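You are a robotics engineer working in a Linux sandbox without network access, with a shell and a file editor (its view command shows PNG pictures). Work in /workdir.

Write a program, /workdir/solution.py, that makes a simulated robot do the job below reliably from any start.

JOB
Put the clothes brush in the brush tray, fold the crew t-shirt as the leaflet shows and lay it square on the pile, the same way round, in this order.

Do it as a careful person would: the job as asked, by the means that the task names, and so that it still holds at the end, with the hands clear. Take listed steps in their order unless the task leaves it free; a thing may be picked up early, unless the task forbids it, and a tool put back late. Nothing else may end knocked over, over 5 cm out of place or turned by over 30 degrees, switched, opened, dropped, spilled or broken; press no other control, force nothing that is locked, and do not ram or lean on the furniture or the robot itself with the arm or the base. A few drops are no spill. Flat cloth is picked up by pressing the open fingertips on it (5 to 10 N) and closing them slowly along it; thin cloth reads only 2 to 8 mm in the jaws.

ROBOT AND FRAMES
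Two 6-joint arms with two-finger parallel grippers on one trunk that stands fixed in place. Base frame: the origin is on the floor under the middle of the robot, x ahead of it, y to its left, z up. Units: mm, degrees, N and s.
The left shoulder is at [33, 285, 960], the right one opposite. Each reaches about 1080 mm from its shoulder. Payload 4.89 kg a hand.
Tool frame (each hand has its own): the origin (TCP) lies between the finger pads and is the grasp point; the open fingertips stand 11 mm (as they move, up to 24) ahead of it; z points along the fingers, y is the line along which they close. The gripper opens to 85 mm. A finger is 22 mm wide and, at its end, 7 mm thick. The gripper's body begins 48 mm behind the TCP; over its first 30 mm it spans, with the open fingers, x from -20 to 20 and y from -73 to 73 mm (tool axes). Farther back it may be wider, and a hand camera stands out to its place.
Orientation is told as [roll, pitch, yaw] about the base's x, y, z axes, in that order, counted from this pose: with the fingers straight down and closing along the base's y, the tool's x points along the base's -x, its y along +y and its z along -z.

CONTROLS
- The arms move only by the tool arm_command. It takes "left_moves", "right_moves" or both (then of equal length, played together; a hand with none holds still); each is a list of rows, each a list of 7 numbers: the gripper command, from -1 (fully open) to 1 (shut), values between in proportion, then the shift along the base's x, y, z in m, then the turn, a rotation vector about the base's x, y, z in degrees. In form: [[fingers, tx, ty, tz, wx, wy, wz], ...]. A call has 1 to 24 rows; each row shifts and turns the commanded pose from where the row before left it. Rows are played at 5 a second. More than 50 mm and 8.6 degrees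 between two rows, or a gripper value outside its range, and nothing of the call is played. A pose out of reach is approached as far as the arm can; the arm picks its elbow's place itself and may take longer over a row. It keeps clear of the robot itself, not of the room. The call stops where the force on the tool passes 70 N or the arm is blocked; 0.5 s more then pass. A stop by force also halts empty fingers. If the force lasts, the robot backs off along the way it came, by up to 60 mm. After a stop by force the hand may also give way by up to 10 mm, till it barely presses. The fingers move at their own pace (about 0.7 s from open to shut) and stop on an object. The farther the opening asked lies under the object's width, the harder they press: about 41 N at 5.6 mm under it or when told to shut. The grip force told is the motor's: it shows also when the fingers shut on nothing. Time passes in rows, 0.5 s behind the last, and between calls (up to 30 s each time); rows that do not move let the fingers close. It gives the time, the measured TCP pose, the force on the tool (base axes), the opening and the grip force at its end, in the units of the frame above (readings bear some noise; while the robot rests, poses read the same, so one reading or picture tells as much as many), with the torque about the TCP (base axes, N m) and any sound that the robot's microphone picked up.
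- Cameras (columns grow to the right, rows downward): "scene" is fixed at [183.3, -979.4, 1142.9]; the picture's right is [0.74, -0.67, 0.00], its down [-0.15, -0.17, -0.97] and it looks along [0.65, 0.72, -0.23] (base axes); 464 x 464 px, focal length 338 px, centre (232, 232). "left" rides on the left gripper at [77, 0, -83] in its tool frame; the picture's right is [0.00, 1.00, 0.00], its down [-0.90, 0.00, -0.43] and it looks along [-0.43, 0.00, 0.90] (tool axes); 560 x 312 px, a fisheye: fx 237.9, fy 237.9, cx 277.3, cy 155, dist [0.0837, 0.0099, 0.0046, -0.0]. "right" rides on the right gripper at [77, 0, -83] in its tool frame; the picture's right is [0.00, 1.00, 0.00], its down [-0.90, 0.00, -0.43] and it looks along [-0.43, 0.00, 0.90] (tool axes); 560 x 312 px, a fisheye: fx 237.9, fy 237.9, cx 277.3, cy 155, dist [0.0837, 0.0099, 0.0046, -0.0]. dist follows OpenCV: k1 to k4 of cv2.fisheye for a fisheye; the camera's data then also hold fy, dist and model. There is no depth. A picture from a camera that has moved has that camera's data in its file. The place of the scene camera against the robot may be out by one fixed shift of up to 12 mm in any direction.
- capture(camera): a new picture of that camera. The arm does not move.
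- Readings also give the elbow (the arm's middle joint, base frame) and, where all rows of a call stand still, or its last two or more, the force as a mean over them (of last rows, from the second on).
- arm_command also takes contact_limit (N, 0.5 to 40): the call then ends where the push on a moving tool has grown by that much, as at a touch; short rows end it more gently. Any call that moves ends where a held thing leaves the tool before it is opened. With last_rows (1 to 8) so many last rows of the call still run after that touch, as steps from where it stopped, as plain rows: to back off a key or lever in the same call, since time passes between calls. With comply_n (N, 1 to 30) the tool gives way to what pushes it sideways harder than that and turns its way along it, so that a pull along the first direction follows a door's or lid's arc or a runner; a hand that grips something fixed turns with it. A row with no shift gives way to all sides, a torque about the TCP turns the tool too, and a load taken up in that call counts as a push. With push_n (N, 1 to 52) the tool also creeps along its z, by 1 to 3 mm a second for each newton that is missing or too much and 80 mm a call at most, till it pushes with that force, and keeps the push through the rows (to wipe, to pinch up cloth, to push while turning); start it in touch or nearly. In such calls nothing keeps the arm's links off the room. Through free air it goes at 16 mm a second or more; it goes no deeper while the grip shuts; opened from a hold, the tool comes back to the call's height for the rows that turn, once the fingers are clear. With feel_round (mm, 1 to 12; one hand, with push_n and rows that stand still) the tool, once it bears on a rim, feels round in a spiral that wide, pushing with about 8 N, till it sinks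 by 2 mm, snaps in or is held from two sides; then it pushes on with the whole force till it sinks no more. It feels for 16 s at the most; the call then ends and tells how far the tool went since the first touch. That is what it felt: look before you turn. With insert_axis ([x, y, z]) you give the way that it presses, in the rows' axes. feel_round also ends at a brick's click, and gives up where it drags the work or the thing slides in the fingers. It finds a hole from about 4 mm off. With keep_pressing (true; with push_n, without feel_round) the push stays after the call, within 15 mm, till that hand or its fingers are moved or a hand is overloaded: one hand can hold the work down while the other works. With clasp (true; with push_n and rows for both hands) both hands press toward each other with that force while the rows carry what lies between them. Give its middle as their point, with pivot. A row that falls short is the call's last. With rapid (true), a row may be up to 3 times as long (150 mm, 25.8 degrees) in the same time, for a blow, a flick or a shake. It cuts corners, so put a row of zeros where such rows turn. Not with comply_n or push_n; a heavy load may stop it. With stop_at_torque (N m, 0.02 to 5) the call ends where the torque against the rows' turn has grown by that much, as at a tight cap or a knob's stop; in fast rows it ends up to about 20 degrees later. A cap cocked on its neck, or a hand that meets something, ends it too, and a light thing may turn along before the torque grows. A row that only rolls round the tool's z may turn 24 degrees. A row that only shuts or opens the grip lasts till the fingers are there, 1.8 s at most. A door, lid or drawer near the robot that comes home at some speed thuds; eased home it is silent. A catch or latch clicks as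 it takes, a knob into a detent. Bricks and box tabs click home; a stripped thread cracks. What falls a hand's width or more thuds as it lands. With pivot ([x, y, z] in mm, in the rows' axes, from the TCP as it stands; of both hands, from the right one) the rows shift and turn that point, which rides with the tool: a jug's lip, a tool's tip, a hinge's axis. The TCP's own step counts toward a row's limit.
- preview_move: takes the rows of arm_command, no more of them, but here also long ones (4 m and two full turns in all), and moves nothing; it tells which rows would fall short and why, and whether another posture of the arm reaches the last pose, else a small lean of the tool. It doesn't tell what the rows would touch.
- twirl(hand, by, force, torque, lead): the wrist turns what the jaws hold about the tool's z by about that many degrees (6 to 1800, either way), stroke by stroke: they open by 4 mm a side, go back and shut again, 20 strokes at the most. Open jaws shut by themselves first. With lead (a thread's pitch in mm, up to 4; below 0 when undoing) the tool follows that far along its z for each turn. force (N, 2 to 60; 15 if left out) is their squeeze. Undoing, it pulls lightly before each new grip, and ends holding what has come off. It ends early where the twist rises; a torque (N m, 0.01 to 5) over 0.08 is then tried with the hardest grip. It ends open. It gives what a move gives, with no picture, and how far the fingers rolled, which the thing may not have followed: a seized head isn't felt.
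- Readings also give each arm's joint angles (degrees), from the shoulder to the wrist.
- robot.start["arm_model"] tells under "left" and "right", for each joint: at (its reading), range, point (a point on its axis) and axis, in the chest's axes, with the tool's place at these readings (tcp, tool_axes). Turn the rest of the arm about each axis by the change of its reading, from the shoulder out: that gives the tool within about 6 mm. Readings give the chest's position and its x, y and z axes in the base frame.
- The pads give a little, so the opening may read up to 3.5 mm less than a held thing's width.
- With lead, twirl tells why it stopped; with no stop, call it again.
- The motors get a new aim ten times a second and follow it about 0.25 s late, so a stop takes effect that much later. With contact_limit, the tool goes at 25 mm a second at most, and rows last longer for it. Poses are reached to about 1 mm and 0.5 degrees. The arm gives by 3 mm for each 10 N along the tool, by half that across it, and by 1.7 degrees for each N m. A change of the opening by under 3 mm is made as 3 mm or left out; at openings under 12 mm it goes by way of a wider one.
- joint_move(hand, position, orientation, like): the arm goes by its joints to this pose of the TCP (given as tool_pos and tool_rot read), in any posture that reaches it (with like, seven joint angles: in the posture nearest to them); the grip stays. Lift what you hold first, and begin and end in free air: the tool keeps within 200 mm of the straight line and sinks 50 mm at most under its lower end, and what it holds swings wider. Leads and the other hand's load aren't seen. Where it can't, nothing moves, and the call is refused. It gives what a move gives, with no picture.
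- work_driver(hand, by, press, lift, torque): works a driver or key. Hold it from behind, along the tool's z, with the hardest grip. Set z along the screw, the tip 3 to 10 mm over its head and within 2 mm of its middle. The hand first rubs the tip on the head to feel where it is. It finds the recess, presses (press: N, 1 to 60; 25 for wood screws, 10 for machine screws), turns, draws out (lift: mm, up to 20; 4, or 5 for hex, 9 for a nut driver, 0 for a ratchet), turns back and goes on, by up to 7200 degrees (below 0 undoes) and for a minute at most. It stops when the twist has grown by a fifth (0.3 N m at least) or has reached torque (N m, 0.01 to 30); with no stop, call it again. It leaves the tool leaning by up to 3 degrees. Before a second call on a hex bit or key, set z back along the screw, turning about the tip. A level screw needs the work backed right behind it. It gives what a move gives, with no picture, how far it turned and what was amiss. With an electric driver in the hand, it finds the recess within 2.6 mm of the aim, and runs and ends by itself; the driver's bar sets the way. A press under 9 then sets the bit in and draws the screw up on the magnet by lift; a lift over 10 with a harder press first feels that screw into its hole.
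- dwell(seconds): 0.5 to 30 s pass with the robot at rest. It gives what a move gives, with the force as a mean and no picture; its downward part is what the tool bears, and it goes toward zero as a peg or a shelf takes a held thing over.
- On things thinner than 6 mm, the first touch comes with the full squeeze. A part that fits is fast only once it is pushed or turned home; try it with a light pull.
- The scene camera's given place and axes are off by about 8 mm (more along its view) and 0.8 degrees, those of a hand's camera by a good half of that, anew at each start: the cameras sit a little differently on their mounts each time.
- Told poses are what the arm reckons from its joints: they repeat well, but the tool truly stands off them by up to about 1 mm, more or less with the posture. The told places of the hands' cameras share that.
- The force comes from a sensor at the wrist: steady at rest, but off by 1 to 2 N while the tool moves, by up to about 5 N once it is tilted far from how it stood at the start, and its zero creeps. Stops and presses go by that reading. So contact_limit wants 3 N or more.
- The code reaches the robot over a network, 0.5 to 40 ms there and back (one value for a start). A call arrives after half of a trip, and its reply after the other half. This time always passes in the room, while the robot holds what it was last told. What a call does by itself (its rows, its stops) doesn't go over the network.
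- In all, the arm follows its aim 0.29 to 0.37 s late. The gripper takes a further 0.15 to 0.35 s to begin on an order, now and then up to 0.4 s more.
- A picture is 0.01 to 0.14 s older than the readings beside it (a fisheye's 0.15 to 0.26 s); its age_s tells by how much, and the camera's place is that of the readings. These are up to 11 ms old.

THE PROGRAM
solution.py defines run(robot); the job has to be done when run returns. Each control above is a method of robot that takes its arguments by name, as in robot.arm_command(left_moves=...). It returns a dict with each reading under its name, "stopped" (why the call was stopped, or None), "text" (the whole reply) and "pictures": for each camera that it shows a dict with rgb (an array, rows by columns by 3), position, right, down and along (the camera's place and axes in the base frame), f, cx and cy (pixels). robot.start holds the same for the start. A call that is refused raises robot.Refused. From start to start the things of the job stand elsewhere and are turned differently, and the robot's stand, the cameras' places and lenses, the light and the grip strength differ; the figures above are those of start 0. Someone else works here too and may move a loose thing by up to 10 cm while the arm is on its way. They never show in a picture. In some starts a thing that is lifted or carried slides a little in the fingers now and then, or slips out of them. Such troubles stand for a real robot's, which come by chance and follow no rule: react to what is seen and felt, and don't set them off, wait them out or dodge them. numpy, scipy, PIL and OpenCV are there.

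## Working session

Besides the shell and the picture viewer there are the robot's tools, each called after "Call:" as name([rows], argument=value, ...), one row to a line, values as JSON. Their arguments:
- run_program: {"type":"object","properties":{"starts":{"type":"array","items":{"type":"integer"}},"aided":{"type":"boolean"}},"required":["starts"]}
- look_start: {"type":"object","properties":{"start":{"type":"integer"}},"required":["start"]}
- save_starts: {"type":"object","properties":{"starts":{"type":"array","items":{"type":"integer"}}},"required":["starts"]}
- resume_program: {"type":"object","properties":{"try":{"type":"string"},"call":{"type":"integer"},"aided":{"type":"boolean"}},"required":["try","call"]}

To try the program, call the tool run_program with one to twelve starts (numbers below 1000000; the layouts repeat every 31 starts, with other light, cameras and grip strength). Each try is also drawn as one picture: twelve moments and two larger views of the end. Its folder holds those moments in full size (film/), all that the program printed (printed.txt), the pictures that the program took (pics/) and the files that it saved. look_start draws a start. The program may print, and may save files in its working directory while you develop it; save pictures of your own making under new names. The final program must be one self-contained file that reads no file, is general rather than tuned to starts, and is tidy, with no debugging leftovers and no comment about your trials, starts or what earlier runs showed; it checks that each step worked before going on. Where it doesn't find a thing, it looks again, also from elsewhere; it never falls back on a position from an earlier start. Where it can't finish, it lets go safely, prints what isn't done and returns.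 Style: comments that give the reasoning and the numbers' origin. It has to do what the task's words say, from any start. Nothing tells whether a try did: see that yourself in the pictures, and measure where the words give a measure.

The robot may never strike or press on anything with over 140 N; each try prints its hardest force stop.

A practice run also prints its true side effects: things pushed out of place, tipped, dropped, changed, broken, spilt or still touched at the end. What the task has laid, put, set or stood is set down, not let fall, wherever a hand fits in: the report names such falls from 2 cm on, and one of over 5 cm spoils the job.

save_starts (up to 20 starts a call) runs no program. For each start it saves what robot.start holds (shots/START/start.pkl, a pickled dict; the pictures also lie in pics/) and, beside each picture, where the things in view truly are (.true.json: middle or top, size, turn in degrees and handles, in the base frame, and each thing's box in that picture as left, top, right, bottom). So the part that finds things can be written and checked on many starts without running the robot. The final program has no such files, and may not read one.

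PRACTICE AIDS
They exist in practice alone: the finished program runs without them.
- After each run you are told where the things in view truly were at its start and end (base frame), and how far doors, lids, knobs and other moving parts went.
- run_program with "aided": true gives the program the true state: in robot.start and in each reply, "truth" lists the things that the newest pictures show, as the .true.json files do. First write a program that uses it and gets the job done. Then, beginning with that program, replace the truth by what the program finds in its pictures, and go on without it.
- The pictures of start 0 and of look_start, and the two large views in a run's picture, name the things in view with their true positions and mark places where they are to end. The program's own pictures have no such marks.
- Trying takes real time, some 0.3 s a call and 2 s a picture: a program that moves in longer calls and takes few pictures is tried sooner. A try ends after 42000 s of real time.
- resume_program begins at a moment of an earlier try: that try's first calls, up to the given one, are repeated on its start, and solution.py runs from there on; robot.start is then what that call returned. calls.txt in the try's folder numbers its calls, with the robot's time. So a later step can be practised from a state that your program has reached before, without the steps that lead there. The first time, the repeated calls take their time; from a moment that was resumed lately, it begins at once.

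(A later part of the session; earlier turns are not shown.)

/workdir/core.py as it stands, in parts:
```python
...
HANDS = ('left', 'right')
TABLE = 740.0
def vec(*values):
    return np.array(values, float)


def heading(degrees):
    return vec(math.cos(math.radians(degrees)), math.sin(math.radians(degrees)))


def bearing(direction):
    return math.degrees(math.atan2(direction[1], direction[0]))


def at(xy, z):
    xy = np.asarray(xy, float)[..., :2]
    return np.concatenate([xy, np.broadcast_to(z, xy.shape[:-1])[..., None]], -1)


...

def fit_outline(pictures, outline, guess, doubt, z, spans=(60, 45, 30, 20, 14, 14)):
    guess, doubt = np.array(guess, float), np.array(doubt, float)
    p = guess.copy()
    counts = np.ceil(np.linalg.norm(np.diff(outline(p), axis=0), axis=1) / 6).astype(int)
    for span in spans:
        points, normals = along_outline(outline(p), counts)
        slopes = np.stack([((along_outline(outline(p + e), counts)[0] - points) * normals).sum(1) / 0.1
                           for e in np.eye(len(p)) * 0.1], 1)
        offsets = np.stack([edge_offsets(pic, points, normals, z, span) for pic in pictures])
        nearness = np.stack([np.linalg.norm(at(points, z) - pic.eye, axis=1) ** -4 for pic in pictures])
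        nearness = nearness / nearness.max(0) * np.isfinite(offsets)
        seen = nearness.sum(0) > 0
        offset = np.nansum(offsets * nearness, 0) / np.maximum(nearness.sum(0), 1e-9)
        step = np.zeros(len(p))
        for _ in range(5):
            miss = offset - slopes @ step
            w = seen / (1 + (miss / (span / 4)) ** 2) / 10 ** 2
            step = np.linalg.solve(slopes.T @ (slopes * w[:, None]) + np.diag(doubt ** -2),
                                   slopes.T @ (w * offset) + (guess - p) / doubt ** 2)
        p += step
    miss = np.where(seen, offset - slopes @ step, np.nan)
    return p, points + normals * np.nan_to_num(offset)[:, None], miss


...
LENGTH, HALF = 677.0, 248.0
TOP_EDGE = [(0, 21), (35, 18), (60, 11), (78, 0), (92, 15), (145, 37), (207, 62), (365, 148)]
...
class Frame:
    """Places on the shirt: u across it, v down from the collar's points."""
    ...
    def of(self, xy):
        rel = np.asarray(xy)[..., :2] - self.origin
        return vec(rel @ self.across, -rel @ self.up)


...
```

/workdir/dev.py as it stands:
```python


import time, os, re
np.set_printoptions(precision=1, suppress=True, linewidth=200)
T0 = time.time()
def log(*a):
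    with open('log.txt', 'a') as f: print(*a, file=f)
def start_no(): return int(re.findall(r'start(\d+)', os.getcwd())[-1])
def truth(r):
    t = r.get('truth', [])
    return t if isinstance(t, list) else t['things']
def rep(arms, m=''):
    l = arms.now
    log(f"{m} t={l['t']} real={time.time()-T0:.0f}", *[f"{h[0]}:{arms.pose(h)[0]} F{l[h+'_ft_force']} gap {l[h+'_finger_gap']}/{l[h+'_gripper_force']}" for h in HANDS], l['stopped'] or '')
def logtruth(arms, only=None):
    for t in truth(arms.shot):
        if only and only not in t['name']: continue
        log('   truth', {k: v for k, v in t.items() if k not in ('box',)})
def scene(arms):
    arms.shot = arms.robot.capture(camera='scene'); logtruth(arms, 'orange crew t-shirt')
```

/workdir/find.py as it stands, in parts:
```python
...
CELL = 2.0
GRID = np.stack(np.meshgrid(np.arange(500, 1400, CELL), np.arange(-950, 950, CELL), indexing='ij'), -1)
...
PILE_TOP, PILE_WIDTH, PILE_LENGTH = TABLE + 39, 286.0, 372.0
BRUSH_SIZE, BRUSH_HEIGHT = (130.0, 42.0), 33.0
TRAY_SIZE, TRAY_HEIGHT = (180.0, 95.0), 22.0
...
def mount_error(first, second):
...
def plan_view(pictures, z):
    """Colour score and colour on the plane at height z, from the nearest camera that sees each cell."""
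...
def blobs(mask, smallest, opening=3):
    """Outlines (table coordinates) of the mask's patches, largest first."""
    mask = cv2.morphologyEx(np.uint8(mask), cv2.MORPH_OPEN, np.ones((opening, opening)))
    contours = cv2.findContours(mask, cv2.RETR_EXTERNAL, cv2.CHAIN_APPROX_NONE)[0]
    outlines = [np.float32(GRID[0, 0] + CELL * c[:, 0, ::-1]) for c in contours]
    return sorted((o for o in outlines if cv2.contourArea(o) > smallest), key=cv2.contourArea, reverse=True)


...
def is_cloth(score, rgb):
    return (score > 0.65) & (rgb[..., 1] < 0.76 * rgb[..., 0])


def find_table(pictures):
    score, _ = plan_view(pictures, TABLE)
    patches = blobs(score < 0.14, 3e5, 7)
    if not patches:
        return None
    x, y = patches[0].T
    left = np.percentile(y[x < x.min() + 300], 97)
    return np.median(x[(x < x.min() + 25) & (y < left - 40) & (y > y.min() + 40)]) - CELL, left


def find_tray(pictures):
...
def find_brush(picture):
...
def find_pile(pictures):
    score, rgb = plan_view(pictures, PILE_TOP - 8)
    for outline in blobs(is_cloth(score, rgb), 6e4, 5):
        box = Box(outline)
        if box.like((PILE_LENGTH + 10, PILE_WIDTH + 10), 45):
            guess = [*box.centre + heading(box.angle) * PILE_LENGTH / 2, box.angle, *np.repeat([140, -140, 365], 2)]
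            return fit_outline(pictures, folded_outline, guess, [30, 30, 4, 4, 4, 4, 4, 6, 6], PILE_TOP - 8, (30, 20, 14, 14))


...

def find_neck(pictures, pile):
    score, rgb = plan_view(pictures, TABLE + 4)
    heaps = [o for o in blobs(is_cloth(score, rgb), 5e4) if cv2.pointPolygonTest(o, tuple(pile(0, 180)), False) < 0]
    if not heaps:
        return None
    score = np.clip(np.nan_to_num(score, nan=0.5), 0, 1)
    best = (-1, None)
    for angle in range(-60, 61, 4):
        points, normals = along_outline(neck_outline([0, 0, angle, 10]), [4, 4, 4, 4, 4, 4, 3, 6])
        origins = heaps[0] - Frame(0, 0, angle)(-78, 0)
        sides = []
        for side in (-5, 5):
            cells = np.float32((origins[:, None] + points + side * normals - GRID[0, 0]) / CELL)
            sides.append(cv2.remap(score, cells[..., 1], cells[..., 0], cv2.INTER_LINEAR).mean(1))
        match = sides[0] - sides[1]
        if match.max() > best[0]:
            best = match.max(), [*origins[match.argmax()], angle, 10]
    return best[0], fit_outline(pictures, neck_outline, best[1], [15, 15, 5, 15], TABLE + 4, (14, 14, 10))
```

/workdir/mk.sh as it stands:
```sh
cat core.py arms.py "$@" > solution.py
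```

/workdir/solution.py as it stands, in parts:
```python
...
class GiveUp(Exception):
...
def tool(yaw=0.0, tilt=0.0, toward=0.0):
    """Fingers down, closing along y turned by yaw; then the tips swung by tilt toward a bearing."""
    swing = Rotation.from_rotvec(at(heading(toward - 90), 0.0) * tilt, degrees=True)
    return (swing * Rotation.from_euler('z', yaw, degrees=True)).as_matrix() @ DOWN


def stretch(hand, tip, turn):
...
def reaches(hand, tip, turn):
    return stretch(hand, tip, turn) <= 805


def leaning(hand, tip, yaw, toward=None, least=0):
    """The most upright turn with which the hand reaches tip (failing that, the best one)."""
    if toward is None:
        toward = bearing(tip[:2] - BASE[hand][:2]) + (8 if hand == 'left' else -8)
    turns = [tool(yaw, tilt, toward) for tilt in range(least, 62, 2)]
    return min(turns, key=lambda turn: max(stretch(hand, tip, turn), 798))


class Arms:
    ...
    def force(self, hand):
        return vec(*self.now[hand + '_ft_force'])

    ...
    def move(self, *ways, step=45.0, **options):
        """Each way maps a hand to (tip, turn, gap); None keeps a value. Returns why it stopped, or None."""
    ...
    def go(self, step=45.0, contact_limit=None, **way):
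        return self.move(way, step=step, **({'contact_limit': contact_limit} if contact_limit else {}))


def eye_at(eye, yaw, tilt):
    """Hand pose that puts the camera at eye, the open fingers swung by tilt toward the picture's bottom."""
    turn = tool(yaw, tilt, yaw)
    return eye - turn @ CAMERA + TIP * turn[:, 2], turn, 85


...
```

View /workdir/v/a.png

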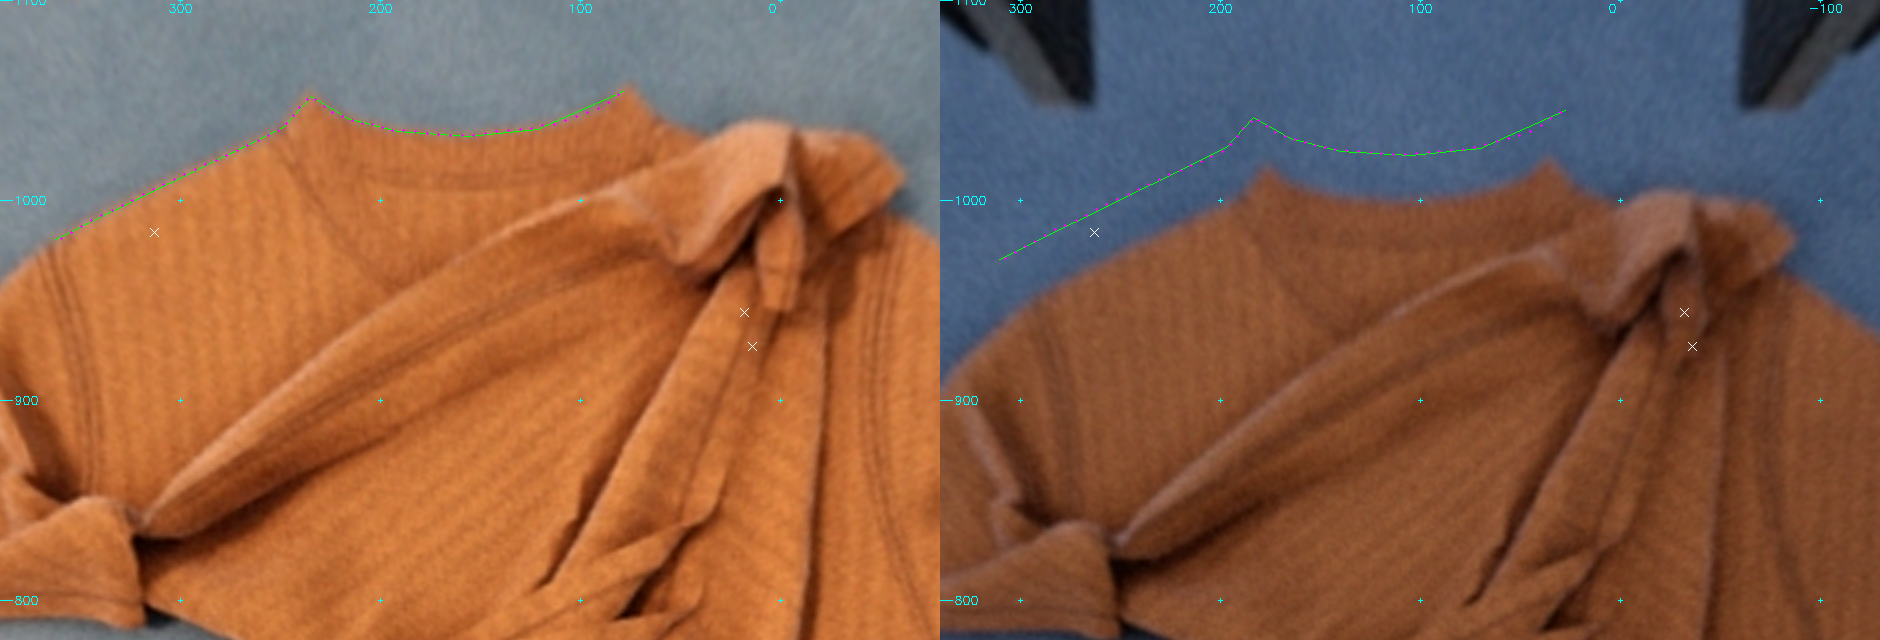

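```bash
cd /workdir; python - <<'E'
s=open('find.py').read()
s=s.replace("np.percentile(y[x < x.min() + 300], 97)","np.percentile(y[x < x.min() + 300], 99)")
s=s.replace("""            return fit_outline(pictures, folded_outline, guess, [30, 30, 4, 4, 4, 4, 4, 6, 6], PILE_TOP - 8, (30, 20, 14, 14))""",
"""            fit = fit_outline(pictures, folded_outline, guess, [30, 30, 4, 4, 4, 4, 4, 6, 6], PILE_TOP - 8, (30, 20, 14, 14))
            return Frame(*fit[0][:3])""")
s=s.replace("""    return best[0], fit_outline(pictures, neck_outline, best[1], [15, 15, 5, 15], TABLE + 4, (14, 14, 10))""",
"""    p, _, miss = fit_outline(pictures, neck_outline, best[1], [15, 15, 5, 15], TABLE + 4, (14, 14, 10))
    if np.mean(np.abs(miss) < 3) > 0.85:
        return Frame(*p[:3])""")
s=s.replace("""def find_neck(pictures, pile):
    score, rgb = plan_view(pictures, TABLE + 4)
    heaps = [o for o in blobs(is_cloth(score, rgb), 5e4) if cv2.pointPolygonTest(o, tuple(pile(0, 180)), False) < 0]
    if not heaps:
        return None
    score = np.clip""","""def over(pile, xy, margin=0.0):
    u, v = pile.of(xy)
    return (np.abs(u) < PILE_WIDTH / 2 + margin) & (np.abs(v - PILE_LENGTH / 2 + 5) < PILE_LENGTH / 2 + margin)


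def find_heap(pictures, pile):
    score, rgb = plan_view(pictures, TABLE + 4)
    heaps = blobs(is_cloth(score, rgb) & ~over(pile, GRID, 45), 4e4)
    return heaps[0] if heaps else None


def find_neck(pictures, pile):
    heap = find_heap(pictures, pile)
    if heap is None:
        return None
    score, _ = plan_view(pictures, TABLE + 4)
    score = np.clip""").replace("heaps[0] - Frame","heap - Frame")
open('find.py','w').write(s)
s=open('core.py').read()
s=s.replace("spans=(60, 45, 30, 20, 14, 14)):","spans=(60, 45, 30, 20, 14, 14), hidden=None):")
s=s.replace("""        seen = nearness.sum(0) > 0
""","""        seen = nearness.sum(0) > 0
        if hidden:
            seen &= ~hidden(points)
""")
open('core.py','w').write(s)
E
cat > job.py <<'E'


# ---------------------------------------------------------------- the job

WIDTH, FOLDED_LENGTH = 282.0, 362.0
REST = {'left': (vec(560, 560, 1080), tool(), 85), 'right': (vec(560, -620, 1080), tool(), 85)}
OTHER = {'left': 'right', 'right': 'left'}
UP = vec(0, 0, 1)


def mirrored(point, a, b):
    d = (b - a) / np.linalg.norm(b - a)
    return 2 * (a + d * ((point - a) @ d)) - point


class Job:
    def __init__(self, robot):
        self.arms = Arms(robot)

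    # ---- looking

    def look(self, *ways, **poses):
        self.arms.move(*ways, poses, {hand: () for hand in poses})
        pictures = [self.arms.picture(hand) for hand in poses]
        logtruth(self.arms, 'orange')
        return pictures

    def overview(self, *ways, left=380, right=-300, back=0):
        return self.look(*ways, left=eye_at(vec(600 - back, left, 1290), 0, 7.5), right=eye_at(vec(600 - back, right, 1290), 0, 7.5))

    def search(self, what, finder):
        for place in ({}, dict(left=520, right=-480), dict(left=220, right=-180, back=50)):
            found = finder(self.overview(**place))
            if found is not None:
                return found
        raise GiveUp(what + ' not found')

    def survey(self):
        turned = self.look(left=eye_at(vec(600, 380, 1290), -90, 7.5), right=eye_at(vec(600, -300, 1290), 90, 7.5))
        for hand, first, second in zip(HANDS, self.overview(), turned):
            self.arms.mount[hand] = mount_error(first, second)
        self.edge, self.left_end = self.search('table', find_table)
        log('mount', *[list(m.round(3)) for m in self.arms.mount.values()], 'table', self.edge, self.left_end)

    def locate_pile(self):
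        pile = self.search('pile', lambda pictures: find_pile(pictures[1:]))
        self.pile = find_pile(self.look(right=self.over_pile(pile))) or pile
        log('pile', self.pile(0, 181), self.pile.angle); logtruth(self.arms, 'folded')

    @staticmethod
    def over_pile(pile):
        for back in range(0, 150, 10):
            pose = eye_at(at(pile(0, 180 + back), 1210), -90, -10)
            if reaches('right', *pose[:2]):
                break
        return pose

    # ---- brush and tray

    def stow_brush(self):
        def both(pictures):
            tray = find_tray(pictures)
            brushes = [(np.linalg.norm(found[0] - picture.eye), found)
                       for picture in pictures if (found := find_brush(picture))]
            if tray and brushes:
                return tray, *min(brushes, key=lambda item: item[0])[1], pictures

        for _ in range(9):
            tray, top, angle, pictures = self.search('brush or tray', both)
            log('brush', top, angle, 'tray', tray.centre, tray.angle); logtruth(self.arms, 'brush')
            ends = top[:2] + np.outer([1, -1], heading(angle)) * BRUSH_SIZE[0] / 2 - tray.centre
            if np.all(np.abs(ends @ np.transpose([heading(tray.angle), heading(tray.angle + 90)])) < (90, 32)):
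                return
            hand = 'left' if stretch('left', top - 25 * UP, tool(angle)) < 816 else 'right'
            if not self.take_brush(hand, top, angle):
                continue
            if hand == 'left':
                self.brush_into_tray(tray)
            else:
                self.set_brush_down(hand, self.free_spot(pictures), 0, TABLE)
            self.arms.go(**{hand: (at(self.arms.tip(hand), TABLE + 150),)})
            self.arms.go(**{hand: (None, None, 85)})
        raise GiveUp('the brush is not in the tray')

    def take_brush(self, hand, top, angle):
        arms = self.arms
        arms.go(**{OTHER[hand]: REST[OTHER[hand]]})
        for _ in range(3):
            hover = top + 108 * UP
            found = find_brush(*self.look(**{hand: (hover, leaning(hand, hover, angle), 85)}))
            if not found:
                return False
            moved = np.linalg.norm(found[0] - top)
            top, angle = found
            if moved < 20:
                break
        arms.go(**{hand: (top + 10 * UP, leaning(hand, top, angle), 70)})
        stop = arms.go(**{hand: (top - 24 * UP,)}, contact_limit=8)
        if not stop:
            arms.go(**{hand: (None, None, 0)})
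        rep(arms, 'brush grip')
        if stop or not self.holds_brush(hand):
            arms.move({hand: (None, None, 75)}, {hand: (top + 80 * UP,)})
            return False
        self.above_foot = arms.tip(hand)[2] - (top[2] - BRUSH_HEIGHT)
        arms.go(**{hand: (at(arms.tip(hand), max(top[2] + 10, TABLE + 100)),)}, step=30)
        return self.holds_brush(hand)

    def holds_brush(self, hand):
        return 28 < self.arms.gap(hand) < 50

    def free_spot(self, pictures):
        """The clearest bit of table, for the brush lying along x, that both hands reach."""
        room = CELL * cv2.distanceTransform(np.uint8(plan_view(pictures, TABLE)[0] < 0.2), cv2.DIST_L2, 5)
        room = cv2.erode(room, np.ones((int(80 / CELL), 1)))[::4, ::4]
        for index in np.argsort(-room, axis=None):
            spot = GRID[::4, ::4].reshape(-1, 2)[index]
            if room.flat[index] < 26:
                break
            if spot[0] < 900 and abs(spot[1]) < 330 and all(stretch(hand, at(spot, TABLE + 10), tool()) < 808 for hand in HANDS):
                return spot
        raise GiveUp('no free place to pass the brush to the left hand')

    def set_brush_down(self, hand, spot, angle, floor):
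        arms = self.arms
        down = at(spot, floor + self.above_foot)
        arms.move({hand: (at(spot, arms.tip(hand)[2]), tool(angle))}, {hand: (down + 30 * UP,)})
        if self.holds_brush(hand):
            arms.go(**{hand: (down - 14 * UP,)}, step=3.2, contact_limit=4)
        rep(arms, 'brush down')
        arms.move({hand: (None, None, 56)})

    def brush_into_tray(self, tray):
        arms = self.arms
        beside = at(tray.centre + (40, -200), TABLE + 200)
        tray = find_tray(self.look(left=(beside, tool()))) or tray
        log('tray', tray.centre, tray.angle)
        if self.holds_brush('left'):
            self.set_brush_down('left', tray.centre - 7 * heading(tray.angle), tray.angle - 180, TABLE + 4)

    def shift_tray(self, goal=None):
        """Drag the tray by its left wall: to goal, or out of the way to the table's left end."""
        arms, home = self.arms, None
        tray = self.search('tray', find_tray)
        for _ in range(4):
            tray = find_tray(self.look(left=eye_at(at(tray.centre, 1040), 0, -10))) or self.search('tray', find_tray)
            log('tray', tray.centre, tray.angle); logtruth(arms, 'tray')
            home = tray.centre if home is None else home
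            target = vec(home[0], self.left_end - 80) if goal is None else goal
            if np.linalg.norm(target - tray.centre) < 14:
                return home
            wall = at(tray.centre + heading(tray.angle) * (TRAY_SIZE[0] / 2 - 1), TABLE + 10)
            arms.move({'left': (wall + 60 * UP, tool(tray.angle - 90), 24)}, {'left': (wall + 22 * UP,)})
            if not arms.go(left=(wall,), contact_limit=5):
                arms.go(left=(None, None, 0))
                rep(arms, 'tray grip')
                if 1 < arms.gap('left') < 10:
                    arms.go(left=(wall + at(target - tray.centre, 2.0),))
                    tray.centre = target
            arms.move({'left': (None, None, 24)}, {'left': (arms.tip('left') + 60 * UP,)})
        raise GiveUp('the tray would not move')

    # ---- handling cloth

    def press(self, spots, floor, gap, layers, force=6.5, free=()):
        """Open fingertips onto the cloth. spots: hand -> (place, turn)."""
        arms = self.arms
        tips = {hand: np.asarray(place) if hand in free else at(place, floor + 11 * math.sqrt(1 - min(1, turn[2, 2] ** 2)) + layers * 0.5 - 0.5)
                for hand, (place, turn) in spots.items()}
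        arms.move({hand: (tips[hand] + 75 * UP, spots[hand][1], gap) for hand in spots},
                  {hand: (tips[hand] + 30 * UP,) for hand in spots}, {hand: () for hand in spots})
        zero = {hand: arms.force(hand)[2] for hand in spots}
        arms.move({hand: (tips[hand] + 6 * UP,) for hand in spots}, {hand: (tips[hand],) for hand in spots})
        for _ in range(5):
            short = {hand: force - (arms.force(hand)[2] - zero[hand]) for hand in spots if hand not in free}
            rep(arms, '  press')
            if all(-3.5 < value < 2.2 for value in short.values()):
                break
            arms.go(**{hand: (arms.tip(hand) - np.clip(0.42 * value, -3, 2.7) * UP,) for hand, value in short.items()})

    def pinch(self, spots, floor=TABLE, gap=40, layers=2, inward=False, force=6.5, free=(), lift=14):
        arms = self.arms
        todo = dict(spots)
        for attempt in range(2):
            self.press(todo, floor, gap, layers, force, free)
            ways = []
            if inward and len(todo) == 2:
                middle = (arms.tip('left') + arms.tip('right')) / 2
                ways.append({hand: (arms.tip(hand) + at(heading(bearing(middle - arms.tip(hand))), 0.0) * (gap / 2 - 2),) for hand in todo})
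            tips = {hand: ways[0][hand][0] if ways else arms.tip(hand) for hand in todo}
            ways.append({hand: (None, None, 0) for hand in todo})
            if V['sep'] or attempt:
                arms.move(*ways); ways = []
                rep(arms, '  shut')
            arms.move(*ways, {hand: (tips[hand] + 3 * UP,) for hand in todo}, {hand: () for hand in todo},
                      {hand: (tips[hand] + lift * UP,) for hand in todo})
            rep(arms, '  pinched')
            self.peek(*spots)
            todo = {hand: spots[hand] for hand in todo if arms.gap(hand) < 0.8}
            if not todo:
                return
        raise GiveUp('the cloth would not come up')

    def let_go(self, *hands, gap=34):
        arms = self.arms
        rep(arms, '  before letting go'); self.peek(*hands)
        arms.move({hand: (None, None, gap) for hand in hands},
                  {hand: (arms.tip(hand) - 45 * arms.turn(hand)[:, 2] + 35 * UP,) for hand in hands})

    def peek(self, *hands):
        for hand in hands:
            self.arms.picture(hand)
        scene(self.arms)

    def measure(self, outline, guess, doubt, z, hidden=None, **place):
        middle = Frame(*guess[:3])
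        pictures = self.overview(left=max(middle(0, 60)[1], 120), right=min(middle(0, 600)[1], middle(0, 60)[1] - 440, 0))
        p, _, miss = fit_outline(pictures, outline, guess, doubt, z, hidden=hidden or (lambda xy: over(self.pile, xy, 15)))
        log('  guess', np.array(guess, float)); log('  FIT  ', p, 'seen', np.isfinite(miss).mean().round(2), 'good', np.mean(np.abs(miss) < 6).round(2), 'pics', self.arms.shot.get('text', '')[:0])
        rep(self.arms, '  measured'); scene(self.arms)
        return p

    # ---- folding

    def spread(self):
        arms, edge = self.arms, self.edge
        heap = self.search('shirt', lambda pictures: find_heap(pictures, self.pile))
        middle = (heap.min(0) + heap.max(0)) / 2
        for back, side in ((290, 30), (330, 90), (270, -20)):
            eye = vec(min(heap[:, 0].max() - back, 800), middle[1] + side, 1100)
            neck = find_neck(self.look(left=eye_at(eye, 0, 7.5)), self.pile)
            if neck:
                break
        else:
            raise GiveUp("the shirt's collar was not found")
        log('neck', neck.origin, neck.angle)
        shoulder, tab = neck(-157, 64), at(neck(137.5, 106), TABLE + 28)
        tab_turn = leaning('right', tab, neck.angle, neck.angle + 19, least=25)
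        tab[2] += 11 * (math.sqrt(1 - tab_turn[2, 2] ** 2) - 0.42)
        yaw = neck.angle + 12
        self.pinch({'left': (shoulder, leaning('left', at(shoulder, TABLE), yaw, yaw, least=20)), 'right': (tab, tab_turn)}, free=('right',))

        hem_y = self.pile(-PILE_WIDTH / 2, vec(0, PILE_LENGTH))[:, 1].max() + 65
        span, ahead = 585.0, 62.0
        high = TABLE + 387
        arms.move({'left': (arms.tip('left') + (-60, 40, 155),), 'right': (arms.tip('right') + (-80, -60, 175),)},
                  {'left': (vec(edge, hem_y + span - 40, high), tool(36)), 'right': (vec(edge, hem_y + 20, high + ahead), tool(-15))})
        rep(arms, 'up'); self.peek()
        arms.go(left=(vec(edge - 150, hem_y + span, high), tool(72)), right=(vec(edge - 150, hem_y, high + ahead), tool(-30)), step=30)
        while span < 635:
            tension = (arms.force('right')[1] - arms.force('left')[1]) / 2
            rep(arms, f'hang span {span} tension {tension:.1f}')
            if tension > 1.9:
                break
            span += 10
            arms.go(left=(vec(edge - 150, hem_y + span, high),))
        self.peek(*HANDS)
        apart = math.hypot(span, ahead)
        arms.move({'left': (vec(edge - 90, hem_y + span, TABLE + 37),), 'right': (vec(edge - 90 + 0.3 * ahead, hem_y, TABLE + 37 + ahead),)},
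                  {'left': (vec(edge + 40, hem_y + span, TABLE + 42),), 'right': (vec(edge + 40 + ahead, hem_y, TABLE + 42),)})
        rep(arms, 'edge'); self.peek()
        hem = vec(edge + 450, hem_y, TABLE + 18)
        while not reaches('right', hem, leaning('right', hem, -30)):
            hem[0] -= 5
        lead = V['rot'] - ahead
        ways = []
        for part in (0.55, 1.0):
            right = arms.tip('right') + part * (hem - arms.tip('right'))
            dx = -ahead + (lead + ahead) * (0.3 if part < 1 else 1)
            left = right + (dx, math.sqrt(apart ** 2 - dx ** 2), 3)
            swing = math.degrees(math.asin((dx + ahead) / apart))
            ways.append({'left': (left, leaning('left', left, 72 - swing)), 'right': (right, leaning('right', right, -30 - swing))})
        arms.move(*ways, step=36)
        rep(arms, 'far'); self.peek()
        angle = bearing(left - right) - 5.8
        frame = Frame(*left[:2], angle)
        frame = Frame(*frame(-145, -62), angle)
        back = -132 * at(frame.across, 0.0)
        end = right + back + 4 * UP
        arms.move({'right': (right + 0.45 * back + 50 * UP,)},
                  {'right': (end, leaning('right', end, -30 - swing, angle - 90, least=-20))}, step=30)
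        self.let_go(*HANDS, gap=30)
        return self.measure(spread_outline, [*frame.origin, angle, 140, 140, -HALF, LENGTH, 0, 0],
                            [40, 40, 6, 25, 40, 12, 15, 12, 12], TABLE + 6)

    def fold_near_side(self, p):
        arms, frame = self.arms, Frame(*p[:3])
        far_top, far_hem, near_hem, length, du, dv = p[3:]
        near_top, near_end = np.clip(far_top - WIDTH, -152, -128), np.clip(far_hem - WIDTH, -168, -118)
        line = frame(near_top, 37), frame(near_end, length)
        along = V['g3'] == 'i'
        root, tip = frame(-207, 62), frame(-TOP_EDGE[-1][0] - du, TOP_EDGE[-1][1] + dv)
        out = (tip - root) / np.linalg.norm(tip - root)
        sleeve = tip - 32 * out + 38 * heading(bearing(out) + 90)
        sleeve = sleeve + out * max(0, self.edge + (20 if along else 34) - sleeve[0]) / out[0]
        corner = frame(near_hem + (19 if along else 29), length - (31 if along else 20))
        corner = corner + frame.across * max(0, self.edge + (16 if along else 30) - corner[0])
        log('  sleeve', frame.of(sleeve), 'corner', frame.of(corner), 'near', near_top, near_end)
        yaws = {'left': frame.angle - (90 if along else 180), 'right': frame.angle - (90 if along else 0)}
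        places = {'left': sleeve, 'right': corner}
        self.pinch({hand: (places[hand], tool(yaws[hand], 20 if along else 0, frame.angle - 90)) for hand in HANDS}, inward=along)
        middle, end = {}, {}
        for hand in HANDS:
            start = arms.tip(hand)
            goal = at(mirrored(start[:2], *line) - 30 * frame.across, TABLE + 25)
            end[hand] = (goal, leaning(hand, goal, yaws[hand], frame.angle - 90, least=-20))
            middle[hand] = ((start + goal) / 2 + 0.36 * np.linalg.norm(goal - start) * UP, tool(yaws[hand]))
        arms.move(middle, end, step=38)
        self.let_go(*HANDS)
        return self.measure(folded_outline, [*p[:3], far_top, far_hem, near_top, near_end, length, length],
                            [20, 20, 3, 8, 8, 25, 25, 8, 8], TABLE + 9)

    def draw_near(self, p):
        arms, frame = self.arms, Frame(*p[:3])
        far_top, far_end, near_top, near_end, far_length, length = p[3:]
        how = V['g4']
        inset, short = {'i': (20, 8), 'ii': (30, 20), 'press': (22, 0)}[how]
        grips = {'left': (near_top + inset, 85), 'right': (near_end + inset, length - 33)}
        skew = math.degrees(math.atan2((far_top + near_top - far_end - near_end) / 2, length))
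        hem_y = max(frame(0, length)[1] - 10, self.pile(-PILE_WIDTH / 2, vec(0, PILE_LENGTH))[:, 1].max() + 30)
        goal = Frame(self.edge + 16 - near_top, hem_y + length, 90 + skew)
        yaws = {'left': frame.angle - (180 if how == 'ii' else 90), 'right': frame.angle - (0 if how == 'ii' else 90)}
        spots = {hand: (frame(*grips[hand]), tool(yaws[hand])) for hand in HANDS}
        if how == 'press':
            self.press(spots, TABLE, 30, 4, force=5.5)
        else:
            self.pinch(spots, layers=4, inward=how == 'i', lift=10)
        arms.go(**{hand: (at(goal(*frame.of(arms.tip(hand))) + (short, 0), arms.tip(hand)[2]), tool(yaws[hand] + goal.angle - frame.angle))
                   for hand in HANDS}, step=32)
        self.let_go(*HANDS)
        return self.measure(folded_outline, [*goal.origin, goal.angle, *p[3:]], [30, 30, 4, 8, 8, 12, 12, 8, 8], TABLE + 9)

    def fold_hem(self, p):
        arms, frame = self.arms, Frame(*p[:3])
        far_top, far_end, near_top, near_end, far_length, near_length = p[3:]
        along = V['g5'] == 'i'
        inset, side = (19, 36) if along else (28, 27)
        grips = {'left': (near_end + side, near_length - inset), 'right': (far_end - side, far_length - inset)}
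        yaws = {'left': frame.angle - (0 if along else 90), 'right': frame.angle - (0 if along else 90)}
        self.pinch({hand: (frame(*grips[hand]), leaning(hand, at(frame(*grips[hand]), TABLE), yaws[hand], yaws[hand])) for hand in HANDS},
                   layers=4, inward=along)
        aside = (far_top + near_top - far_end - near_end) / 2
        lands = {hand: at(frame(frame.of(arms.tip(hand))[0] + aside, 2 * FOLDED_LENGTH - grips[hand][1] + 35), TABLE + 32) for hand in HANDS}
        back = -at(frame.up, 0.0)
        drag = next((d for d in range(0, 330, 10) if reaches('right', lands['right'] + d * back, tool(yaws['right'], 38, 32))), 330)
        log('  drag', drag)
        starts = {hand: arms.tip(hand) for hand in HANDS}
        ways = []
        if drag:
            starts = {hand: at(starts[hand] + (drag - 18) * back, PILE_TOP + 28) for hand in HANDS}
            ways += [{hand: (at(arms.tip(hand), PILE_TOP + 28),) for hand in HANDS},
                     {hand: (starts[hand], leaning(hand, starts[hand], yaws[hand])) for hand in HANDS}]
            arms.move(*ways, step=40); ways = []
            rep(arms, 'dragged'); self.peek()
        lands = {hand: lands[hand] + drag * back for hand in HANDS}
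        for part, height in ((0.35, 200), (0.64, 200), (1, 32)):
            tips = {hand: at(starts[hand] + part * (lands[hand] - starts[hand]), TABLE + height) for hand in HANDS}
            ways.append({'left': (tips['left'], tool(yaws['left'], 25 * part, frame.angle - 180) if part > 0.5 else leaning('left', tips['left'], yaws['left'])),
                         'right': (tips['right'], leaning('right', tips['right'], yaws['right']))})
        arms.move(*ways[:2], step=42)
        rep(arms, 'apex'); self.peek()
        arms.move(ways[2], step=36)
        self.let_go(*HANDS)
        far_mid, near_mid = (far_top + far_end) / 2, (near_top + near_end) / 2
        return self.measure(folded_outline, [*frame(0, drag), frame.angle, far_top, far_mid, near_top, near_mid, FOLDED_LENGTH, FOLDED_LENGTH],
                            [25, 30, 4, 10, 10, 10, 10, 25, 25], TABLE + 13)

    def turn_over(self, p):
        arms, frame, pile = self.arms, Frame(*p[:3]), self.pile
        far_top, far_end, near_top, near_end, far_length, near_length = p[3:]
        how, gap = V['g6']
        length, centre = (far_length + near_length) / 2, (far_top + far_end + near_top + near_end) / 4
        inset, side = (24, gap / 2 + 18) if how == 'i' else (gap / 2 + 12, 30)
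        grips = {'left': (far_end - side, far_length - inset), 'right': (near_end + side, near_length - inset)}
        if how == 'one':
            grips = {'right': (centre, length - inset)}
            arms.go(left=REST['left'])
        hands = list(grips)
        yaw = frame.angle - (180 if how == 'i' else 90)
        self.pinch({hand: (frame(*grips[hand]), leaning(hand, at(frame(*grips[hand]), TABLE), yaw, yaw)) for hand in hands},
                   layers=8, gap=gap, inward=how == 'i', force=8)
        held = {hand: frame.of(arms.tip(hand))[0] - centre for hand in hands}
        drop = length - inset + 10
        high = PILE_TOP + drop + 18

        def poses(middle, angle, z, least=0):
            """Hands holding the packet's fold, its collar to be toward angle when it lies face up."""
            tips = {hand: at(middle + heading(angle + 90) * held[hand], z) for hand in hands}
            return {hand: (tips[hand], leaning(hand, tips[hand], yaw + angle - frame.angle + 180, least=least)) for hand in hands}

        def works(way):
            return all(reaches(hand, *way[hand]) for hand in way)

        options = [(du, dv) for du in range(0, 240, 15) for dv in range(0, 140, 15)]
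        options.sort(key=lambda o: o[0] + 1.3 * o[1])
        du, dv = next((o for o in options if works(poses(pile(-o[0], o[1]), pile.angle, high))), options[-1])
        log('  lay offset', du, dv)
        start, origin = pile(-du, dv), frame(centre, length - inset)
        hang = frame(centre, length - inset - 150)
        arms.move(poses(origin + 0.6 * (hang - origin), frame.angle - 180, TABLE + 190), poses(hang, frame.angle - 180, high), step=42)
        rep(arms, 'hanging'); self.peek(*hands)
        arms.move(*[poses(hang + part * (start - hang), frame.angle - 180 + part * (pile.angle - frame.angle + 180), high) for part in (1 / 3, 2 / 3, 1)], step=42)
        rep(arms, 'turned'); self.peek()
        half = poses(pile(-du, dv + drop / 2), pile.angle, (high + PILE_TOP + 25) / 2, least=20)
        end = poses(pile(-du, dv + drop), pile.angle, TABLE + 30, least=30)
        for tip, _ in end.values():
            tip[2] += 39 * over(pile, tip, 30)
        arms.move(half, end, step=38)
        self.let_go(*hands, gap=40)
        self.shape = [-near_top + centre, -near_end + centre, -far_top + centre, -far_end + centre, near_length, far_length]
        guess = [*pile(-du, dv + 10), pile.angle, *self.shape]
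        if how == 'one':
            return guess
        pictures = self.look(left=eye_at(vec(600, max(start[1] + 160, 60), 1290), 0, 7.5), right=self.over_pile(Frame(*pile(0, 40), pile.angle)))
        q, _, miss = fit_outline(pictures, folded_outline, guess, [40, 40, 6, 4, 4, 4, 4, 10, 10], TABLE + 16, hidden=lambda xy: over(pile, xy, 15))
        log('  guess', np.array(guess)); log('  FIT  ', q, np.isfinite(miss).mean()); logtruth(arms, 'folded'); scene(arms)
        return q

    def slide_onto_pile(self, p):
        arms, frame, pile = self.arms, Frame(*p[:3]), self.pile
        how, gap = V['g7']
        length = (p[7] + p[8]) / 2
        middle = frame((p[3] + p[4] + p[5] + p[6]) / 4, length / 2)
        way = pile(0, 181) - middle
        inset = gap / 2 + 12 if how == 'ii' else 24
        u = (p[3] + p[4]) / 2 - inset
        du, dv = way @ frame.across, -way @ frame.up
        v = np.clip(length / 2 + 8 + dv / max(du, 1) * u, 90, length - 60)
        spot = frame(u, v)
        yaw = frame.angle - (0 if how == 'ii' else 90)
        log('  slide', way, 'grip', u, v)
        arms.go(left=eye_at(vec(560, max(spot[1] + 330, 40), 1200), 0, 7.5))
        spots = {'right': (spot, leaning('right', at(spot, PILE_TOP), yaw, yaw))}
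        floor = PILE_TOP if over(pile, spot, 5) else TABLE
        if how == 'press':
            self.press(spots, floor, gap, 8, force=5.5)
        else:
            self.pinch(spots, floor, gap, 8, force=8)
        short = {'ii': gap / 2, 'i': 8, 'press': 0}[how]
        goal = pile(u - (p[3] + p[4] + p[5] + p[6]) / 4 - short, v + 181 - length / 2)
        z = arms.tip('right')[2] if how == 'press' else PILE_TOP + 24
        ways = [] if floor == PILE_TOP else [{'right': (at(spot, z + 10),)}]
        arms.move(*ways, {'right': (at(goal, z), tool(yaw + pile.angle - frame.angle))}, step=25)
        self.peek('left')
        self.let_go('right', gap=gap)

    def inspect(self):
        self.look(left=eye_at(vec(600, max(self.pile(0, 180)[1] + 430, 60), 1200), 0, 7.5), right=self.over_pile(self.pile))
        logtruth(self.arms, 'folded'); scene(self.arms)
        self.look(right=(at(self.pile(0, 620), 860), tool(self.pile.angle, 45, self.pile.angle), 85))
        self.arms.go(right=REST['right'])


VARIANTS = {
    0: (140, 'ii', 'ii', 'ii', ('ii', 50), ('ii', 50), 0), 7: (70, 'i', 'i', 'i', ('one', 65), None, 0),
    9: (70, 'ii', 'press', 'ii', ('i', 50), ('i', 50), 0), 19: (140, 'i', 'ii', 'i', ('ii', 65), ('ii', 65), 1),
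    1: (70, 'i', 'press', 'i', ('i', 50), ('press', 80), 0), 14: (100, 'ii', 'i', 'ii', ('ii', 40), ('i', 65), 1),
    10: (140, 'ii', 'ii', 'ii', ('ii', 50), ('ii', 50), 0), 24: (100, 'i', 'ii', 'i', ('i', 65), ('i', 50), 0),
    6: (140, 'i', 'i', 'ii', ('one', 50), None, 0), 2: (100, 'ii', 'press', 'i', ('ii', 65), ('ii', 65), 0),
    11: (70, 'i', 'i', 'ii', ('i', 50), ('ii', 40), 1), 23: (140, 'ii', 'ii', 'ii', ('ii', 50), ('i', 50), 0)}
V = dict(zip(('rot', 'g3', 'g4', 'g5', 'g6', 'g7', 'sep'), VARIANTS.get(start_no() % 31, VARIANTS[0])))


def run(robot):
    job = Job(robot)
    log(V)
    try:
        job.survey()
        job.stow_brush()
        home = job.shift_tray()
        job.locate_pile()
        if STOP_EARLY:
            job.shift_tray(home)
            return
        p = job.spread()
        for step in (job.fold_near_side, job.draw_near, job.fold_hem, job.turn_over):
            log('==', step.__name__)
            p = step(p)
        if V['g7']:
            log('== slide')
            job.slide_onto_pile(p)
        job.inspect()
        job.shift_tray(home)
    except (GiveUp, robot.Refused) as trouble:
        print('Not done:', trouble); log('Not done:', trouble)
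E
echo "STOP_EARLY = True" > flags.py; sh mk.sh find.py dev.py flags.py job.py; python -m pyflakes solution.py 2>/dev/null; python -c "
import ast;ast.parse(open('solution.py').read())"
```

```text
(no output)
```

Call:
run_program(starts=[31,54,37,60], aided=true)

```text
start 31: the program ran to its end; ended at 124 s after 92 calls; force stops 0; side effects: none; picture: runs/011_start31/film.png
truly, at the start (base frame, mm): clothes brush middle [821.0, -484.0, 796.0], turned -78.0 degrees; crew tray top [726.0, 347.0, 744.0], turned 8.0 degrees; orange crew t-shirt middle [845.0, 15.0, 749.0], its own corners (two of the hem, then the upper outer ends) [[927.0, -86.0, 775.0], [772.0, 81.0, 765.0], [892.0, -300.0, 741.0], [832.0, 367.0, 741.0]], the middle of its top edge [1032.0, 58.0, 742.0], 50% lying open; brush tray middle [726.0, 347.0, 751.0], turned 8.0 degrees
truly, at the end (base frame, mm): clothes brush middle [716.0, 549.0, 760.0], turned -172.0 degrees; crew tray top [715.0, 562.0, 744.0], turned 8.0 degrees; orange crew t-shirt middle [845.0, 15.0, 749.0], its own corners (two of the hem, then the upper outer ends) [[927.0, -86.0, 775.0], [772.0, 81.0, 765.0], [892.0, -300.0, 741.0], [832.0, 367.0, 741.0]], the middle of its top edge [1032.0, 58.0, 742.0], 50% lying open
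Not done: tray not found

start 54: the program ran to its end; ended at 255 s after 173 calls; force stops 0; side effects: none; picture: runs/011_start54/film.png
truly, at the start (base frame, mm): clothes brush middle [876.0, -315.0, 796.0], turned -75.0 degrees; crew tray top [746.0, 529.0, 744.0], turned -17.0 degrees; orange crew t-shirt middle [895.0, 215.0, 749.0], its own corners (two of the hem, then the upper outer ends) [[977.0, 114.0, 775.0], [822.0, 281.0, 765.0], [942.0, -100.0, 741.0], [883.0, 567.0, 741.0]], the middle of its top edge [1082.0, 258.0, 742.0], 50% lying open; brush tray middle [746.0, 529.0, 751.0], turned -17.0 degrees
truly, at the end (base frame, mm): clothes brush middle [751.0, 763.0, 760.0], turned -17.0 degrees; crew tray top [755.0, 767.0, 744.0], turned -17.0 degrees; orange crew t-shirt middle [895.0, 215.0, 749.0], its own corners (two of the hem, then the upper outer ends) [[977.0, 114.0, 775.0], [822.0, 281.0, 765.0], [942.0, -100.0, 741.0], [883.0, 567.0, 741.0]], the middle of its top edge [1082.0, 258.0, 742.0], 50% lying open
Not done: tray not found

start 37: the program ran to its end; ended at 276 s after 183 calls; force stops 0; side effects: none; picture: runs/011_start37/film.png
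truly, at the start (base frame, mm): clothes brush middle [890.0, -363.0, 796.0], turned -67.0 degrees; crew tray top [753.0, 386.0, 744.0], turned -7.0 degrees; orange crew t-shirt middle [895.0, 165.0, 749.0], its own corners (two of the hem, then the upper outer ends) [[977.0, 64.0, 775.0], [822.0, 231.0, 765.0], [942.0, -149.0, 741.0], [882.0, 518.0, 741.0]], the middle of its top edge [1082.0, 209.0, 742.0], 50% lying open; brush tray middle [753.0, 386.0, 751.0], turned -7.0 degrees
truly, at the end (base frame, mm): clothes brush middle [750.0, 383.0, 760.0], turned -6.0 degrees; crew tray top [752.0, 386.0, 744.0], turned -7.0 degrees; orange crew t-shirt middle [895.0, 165.0, 749.0], its own corners (two of the hem, then the upper outer ends) [[977.0, 64.0, 775.0], [822.0, 231.0, 765.0], [942.0, -149.0, 741.0], [882.0, 518.0, 741.0]], the middle of its top edge [1082.0, 209.0, 742.0], 50% lying open; brush tray middle [752.0, 386.0, 751.0], turned -7.0 degrees
Not done: the brush is not in the tray

start 60: the program ran to its end; ended at 79 s after 58 calls; force stops 0; side effects: none; picture: runs/011_start60/film.png
truly, at the start (base frame, mm): clothes brush middle [827.0, -479.0, 796.0], turned -78.0 degrees; crew tray top [688.0, 275.0, 744.0], turned 11.0 degrees; orange crew t-shirt middle [845.0, 65.0, 749.0], its own corners (two of the hem, then the upper outer ends) [[927.0, -36.0, 775.0], [772.0, 131.0, 765.0], [892.0, -250.0, 741.0], [832.0, 417.0, 741.0]], the middle of its top edge [1032.0, 108.0, 742.0], 50% lying open; folded crew t-shirt middle [838.0, -491.0, 769.0], turned -88.0 degrees; brush tray middle [688.0, 275.0, 751.0], turned 11.0 degrees; folded crew t-shirt middle [844.0, -487.0, 749.0], turned -91.0 degrees
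truly, at the end (base frame, mm): clothes brush middle [691.0, 266.0, 760.0], turned -168.0 degrees; crew tray top [688.0, 275.0, 744.0], turned 11.0 degrees; orange crew t-shirt middle [845.0, 65.0, 749.0], its own corners (two of the hem, then the upper outer ends) [[927.0, -36.0, 775.0], [772.0, 131.0, 765.0], [892.0, -250.0, 741.0], [832.0, 417.0, 741.0]], the middle of its top edge [1032.0, 108.0, 742.0], 50% lying open
Not done: brush or tray not found
```

```bash
cd /workdir; ls; wc -l *.py
```

```text
arms.py
core.py
dev.py
find.py
flags.py
job.py
lib.py
main.py
mk.sh
mock.py
mont.py
oldlib.py
pics
runs
shots
show.py
solution.py
start0
t1.py
t2.py
top.py
v
   110 arms.py
   152 core.py
    20 dev.py
   166 find.py
     1 flags.py
   485 job.py
   119 lib.py
    22 main.py
    28 mock.py
    16 mont.py
   119 oldlib.py
    20 show.py
   934 solution.py
    28 t1.py
    20 t2.py
    16 top.py
  2256 total
```

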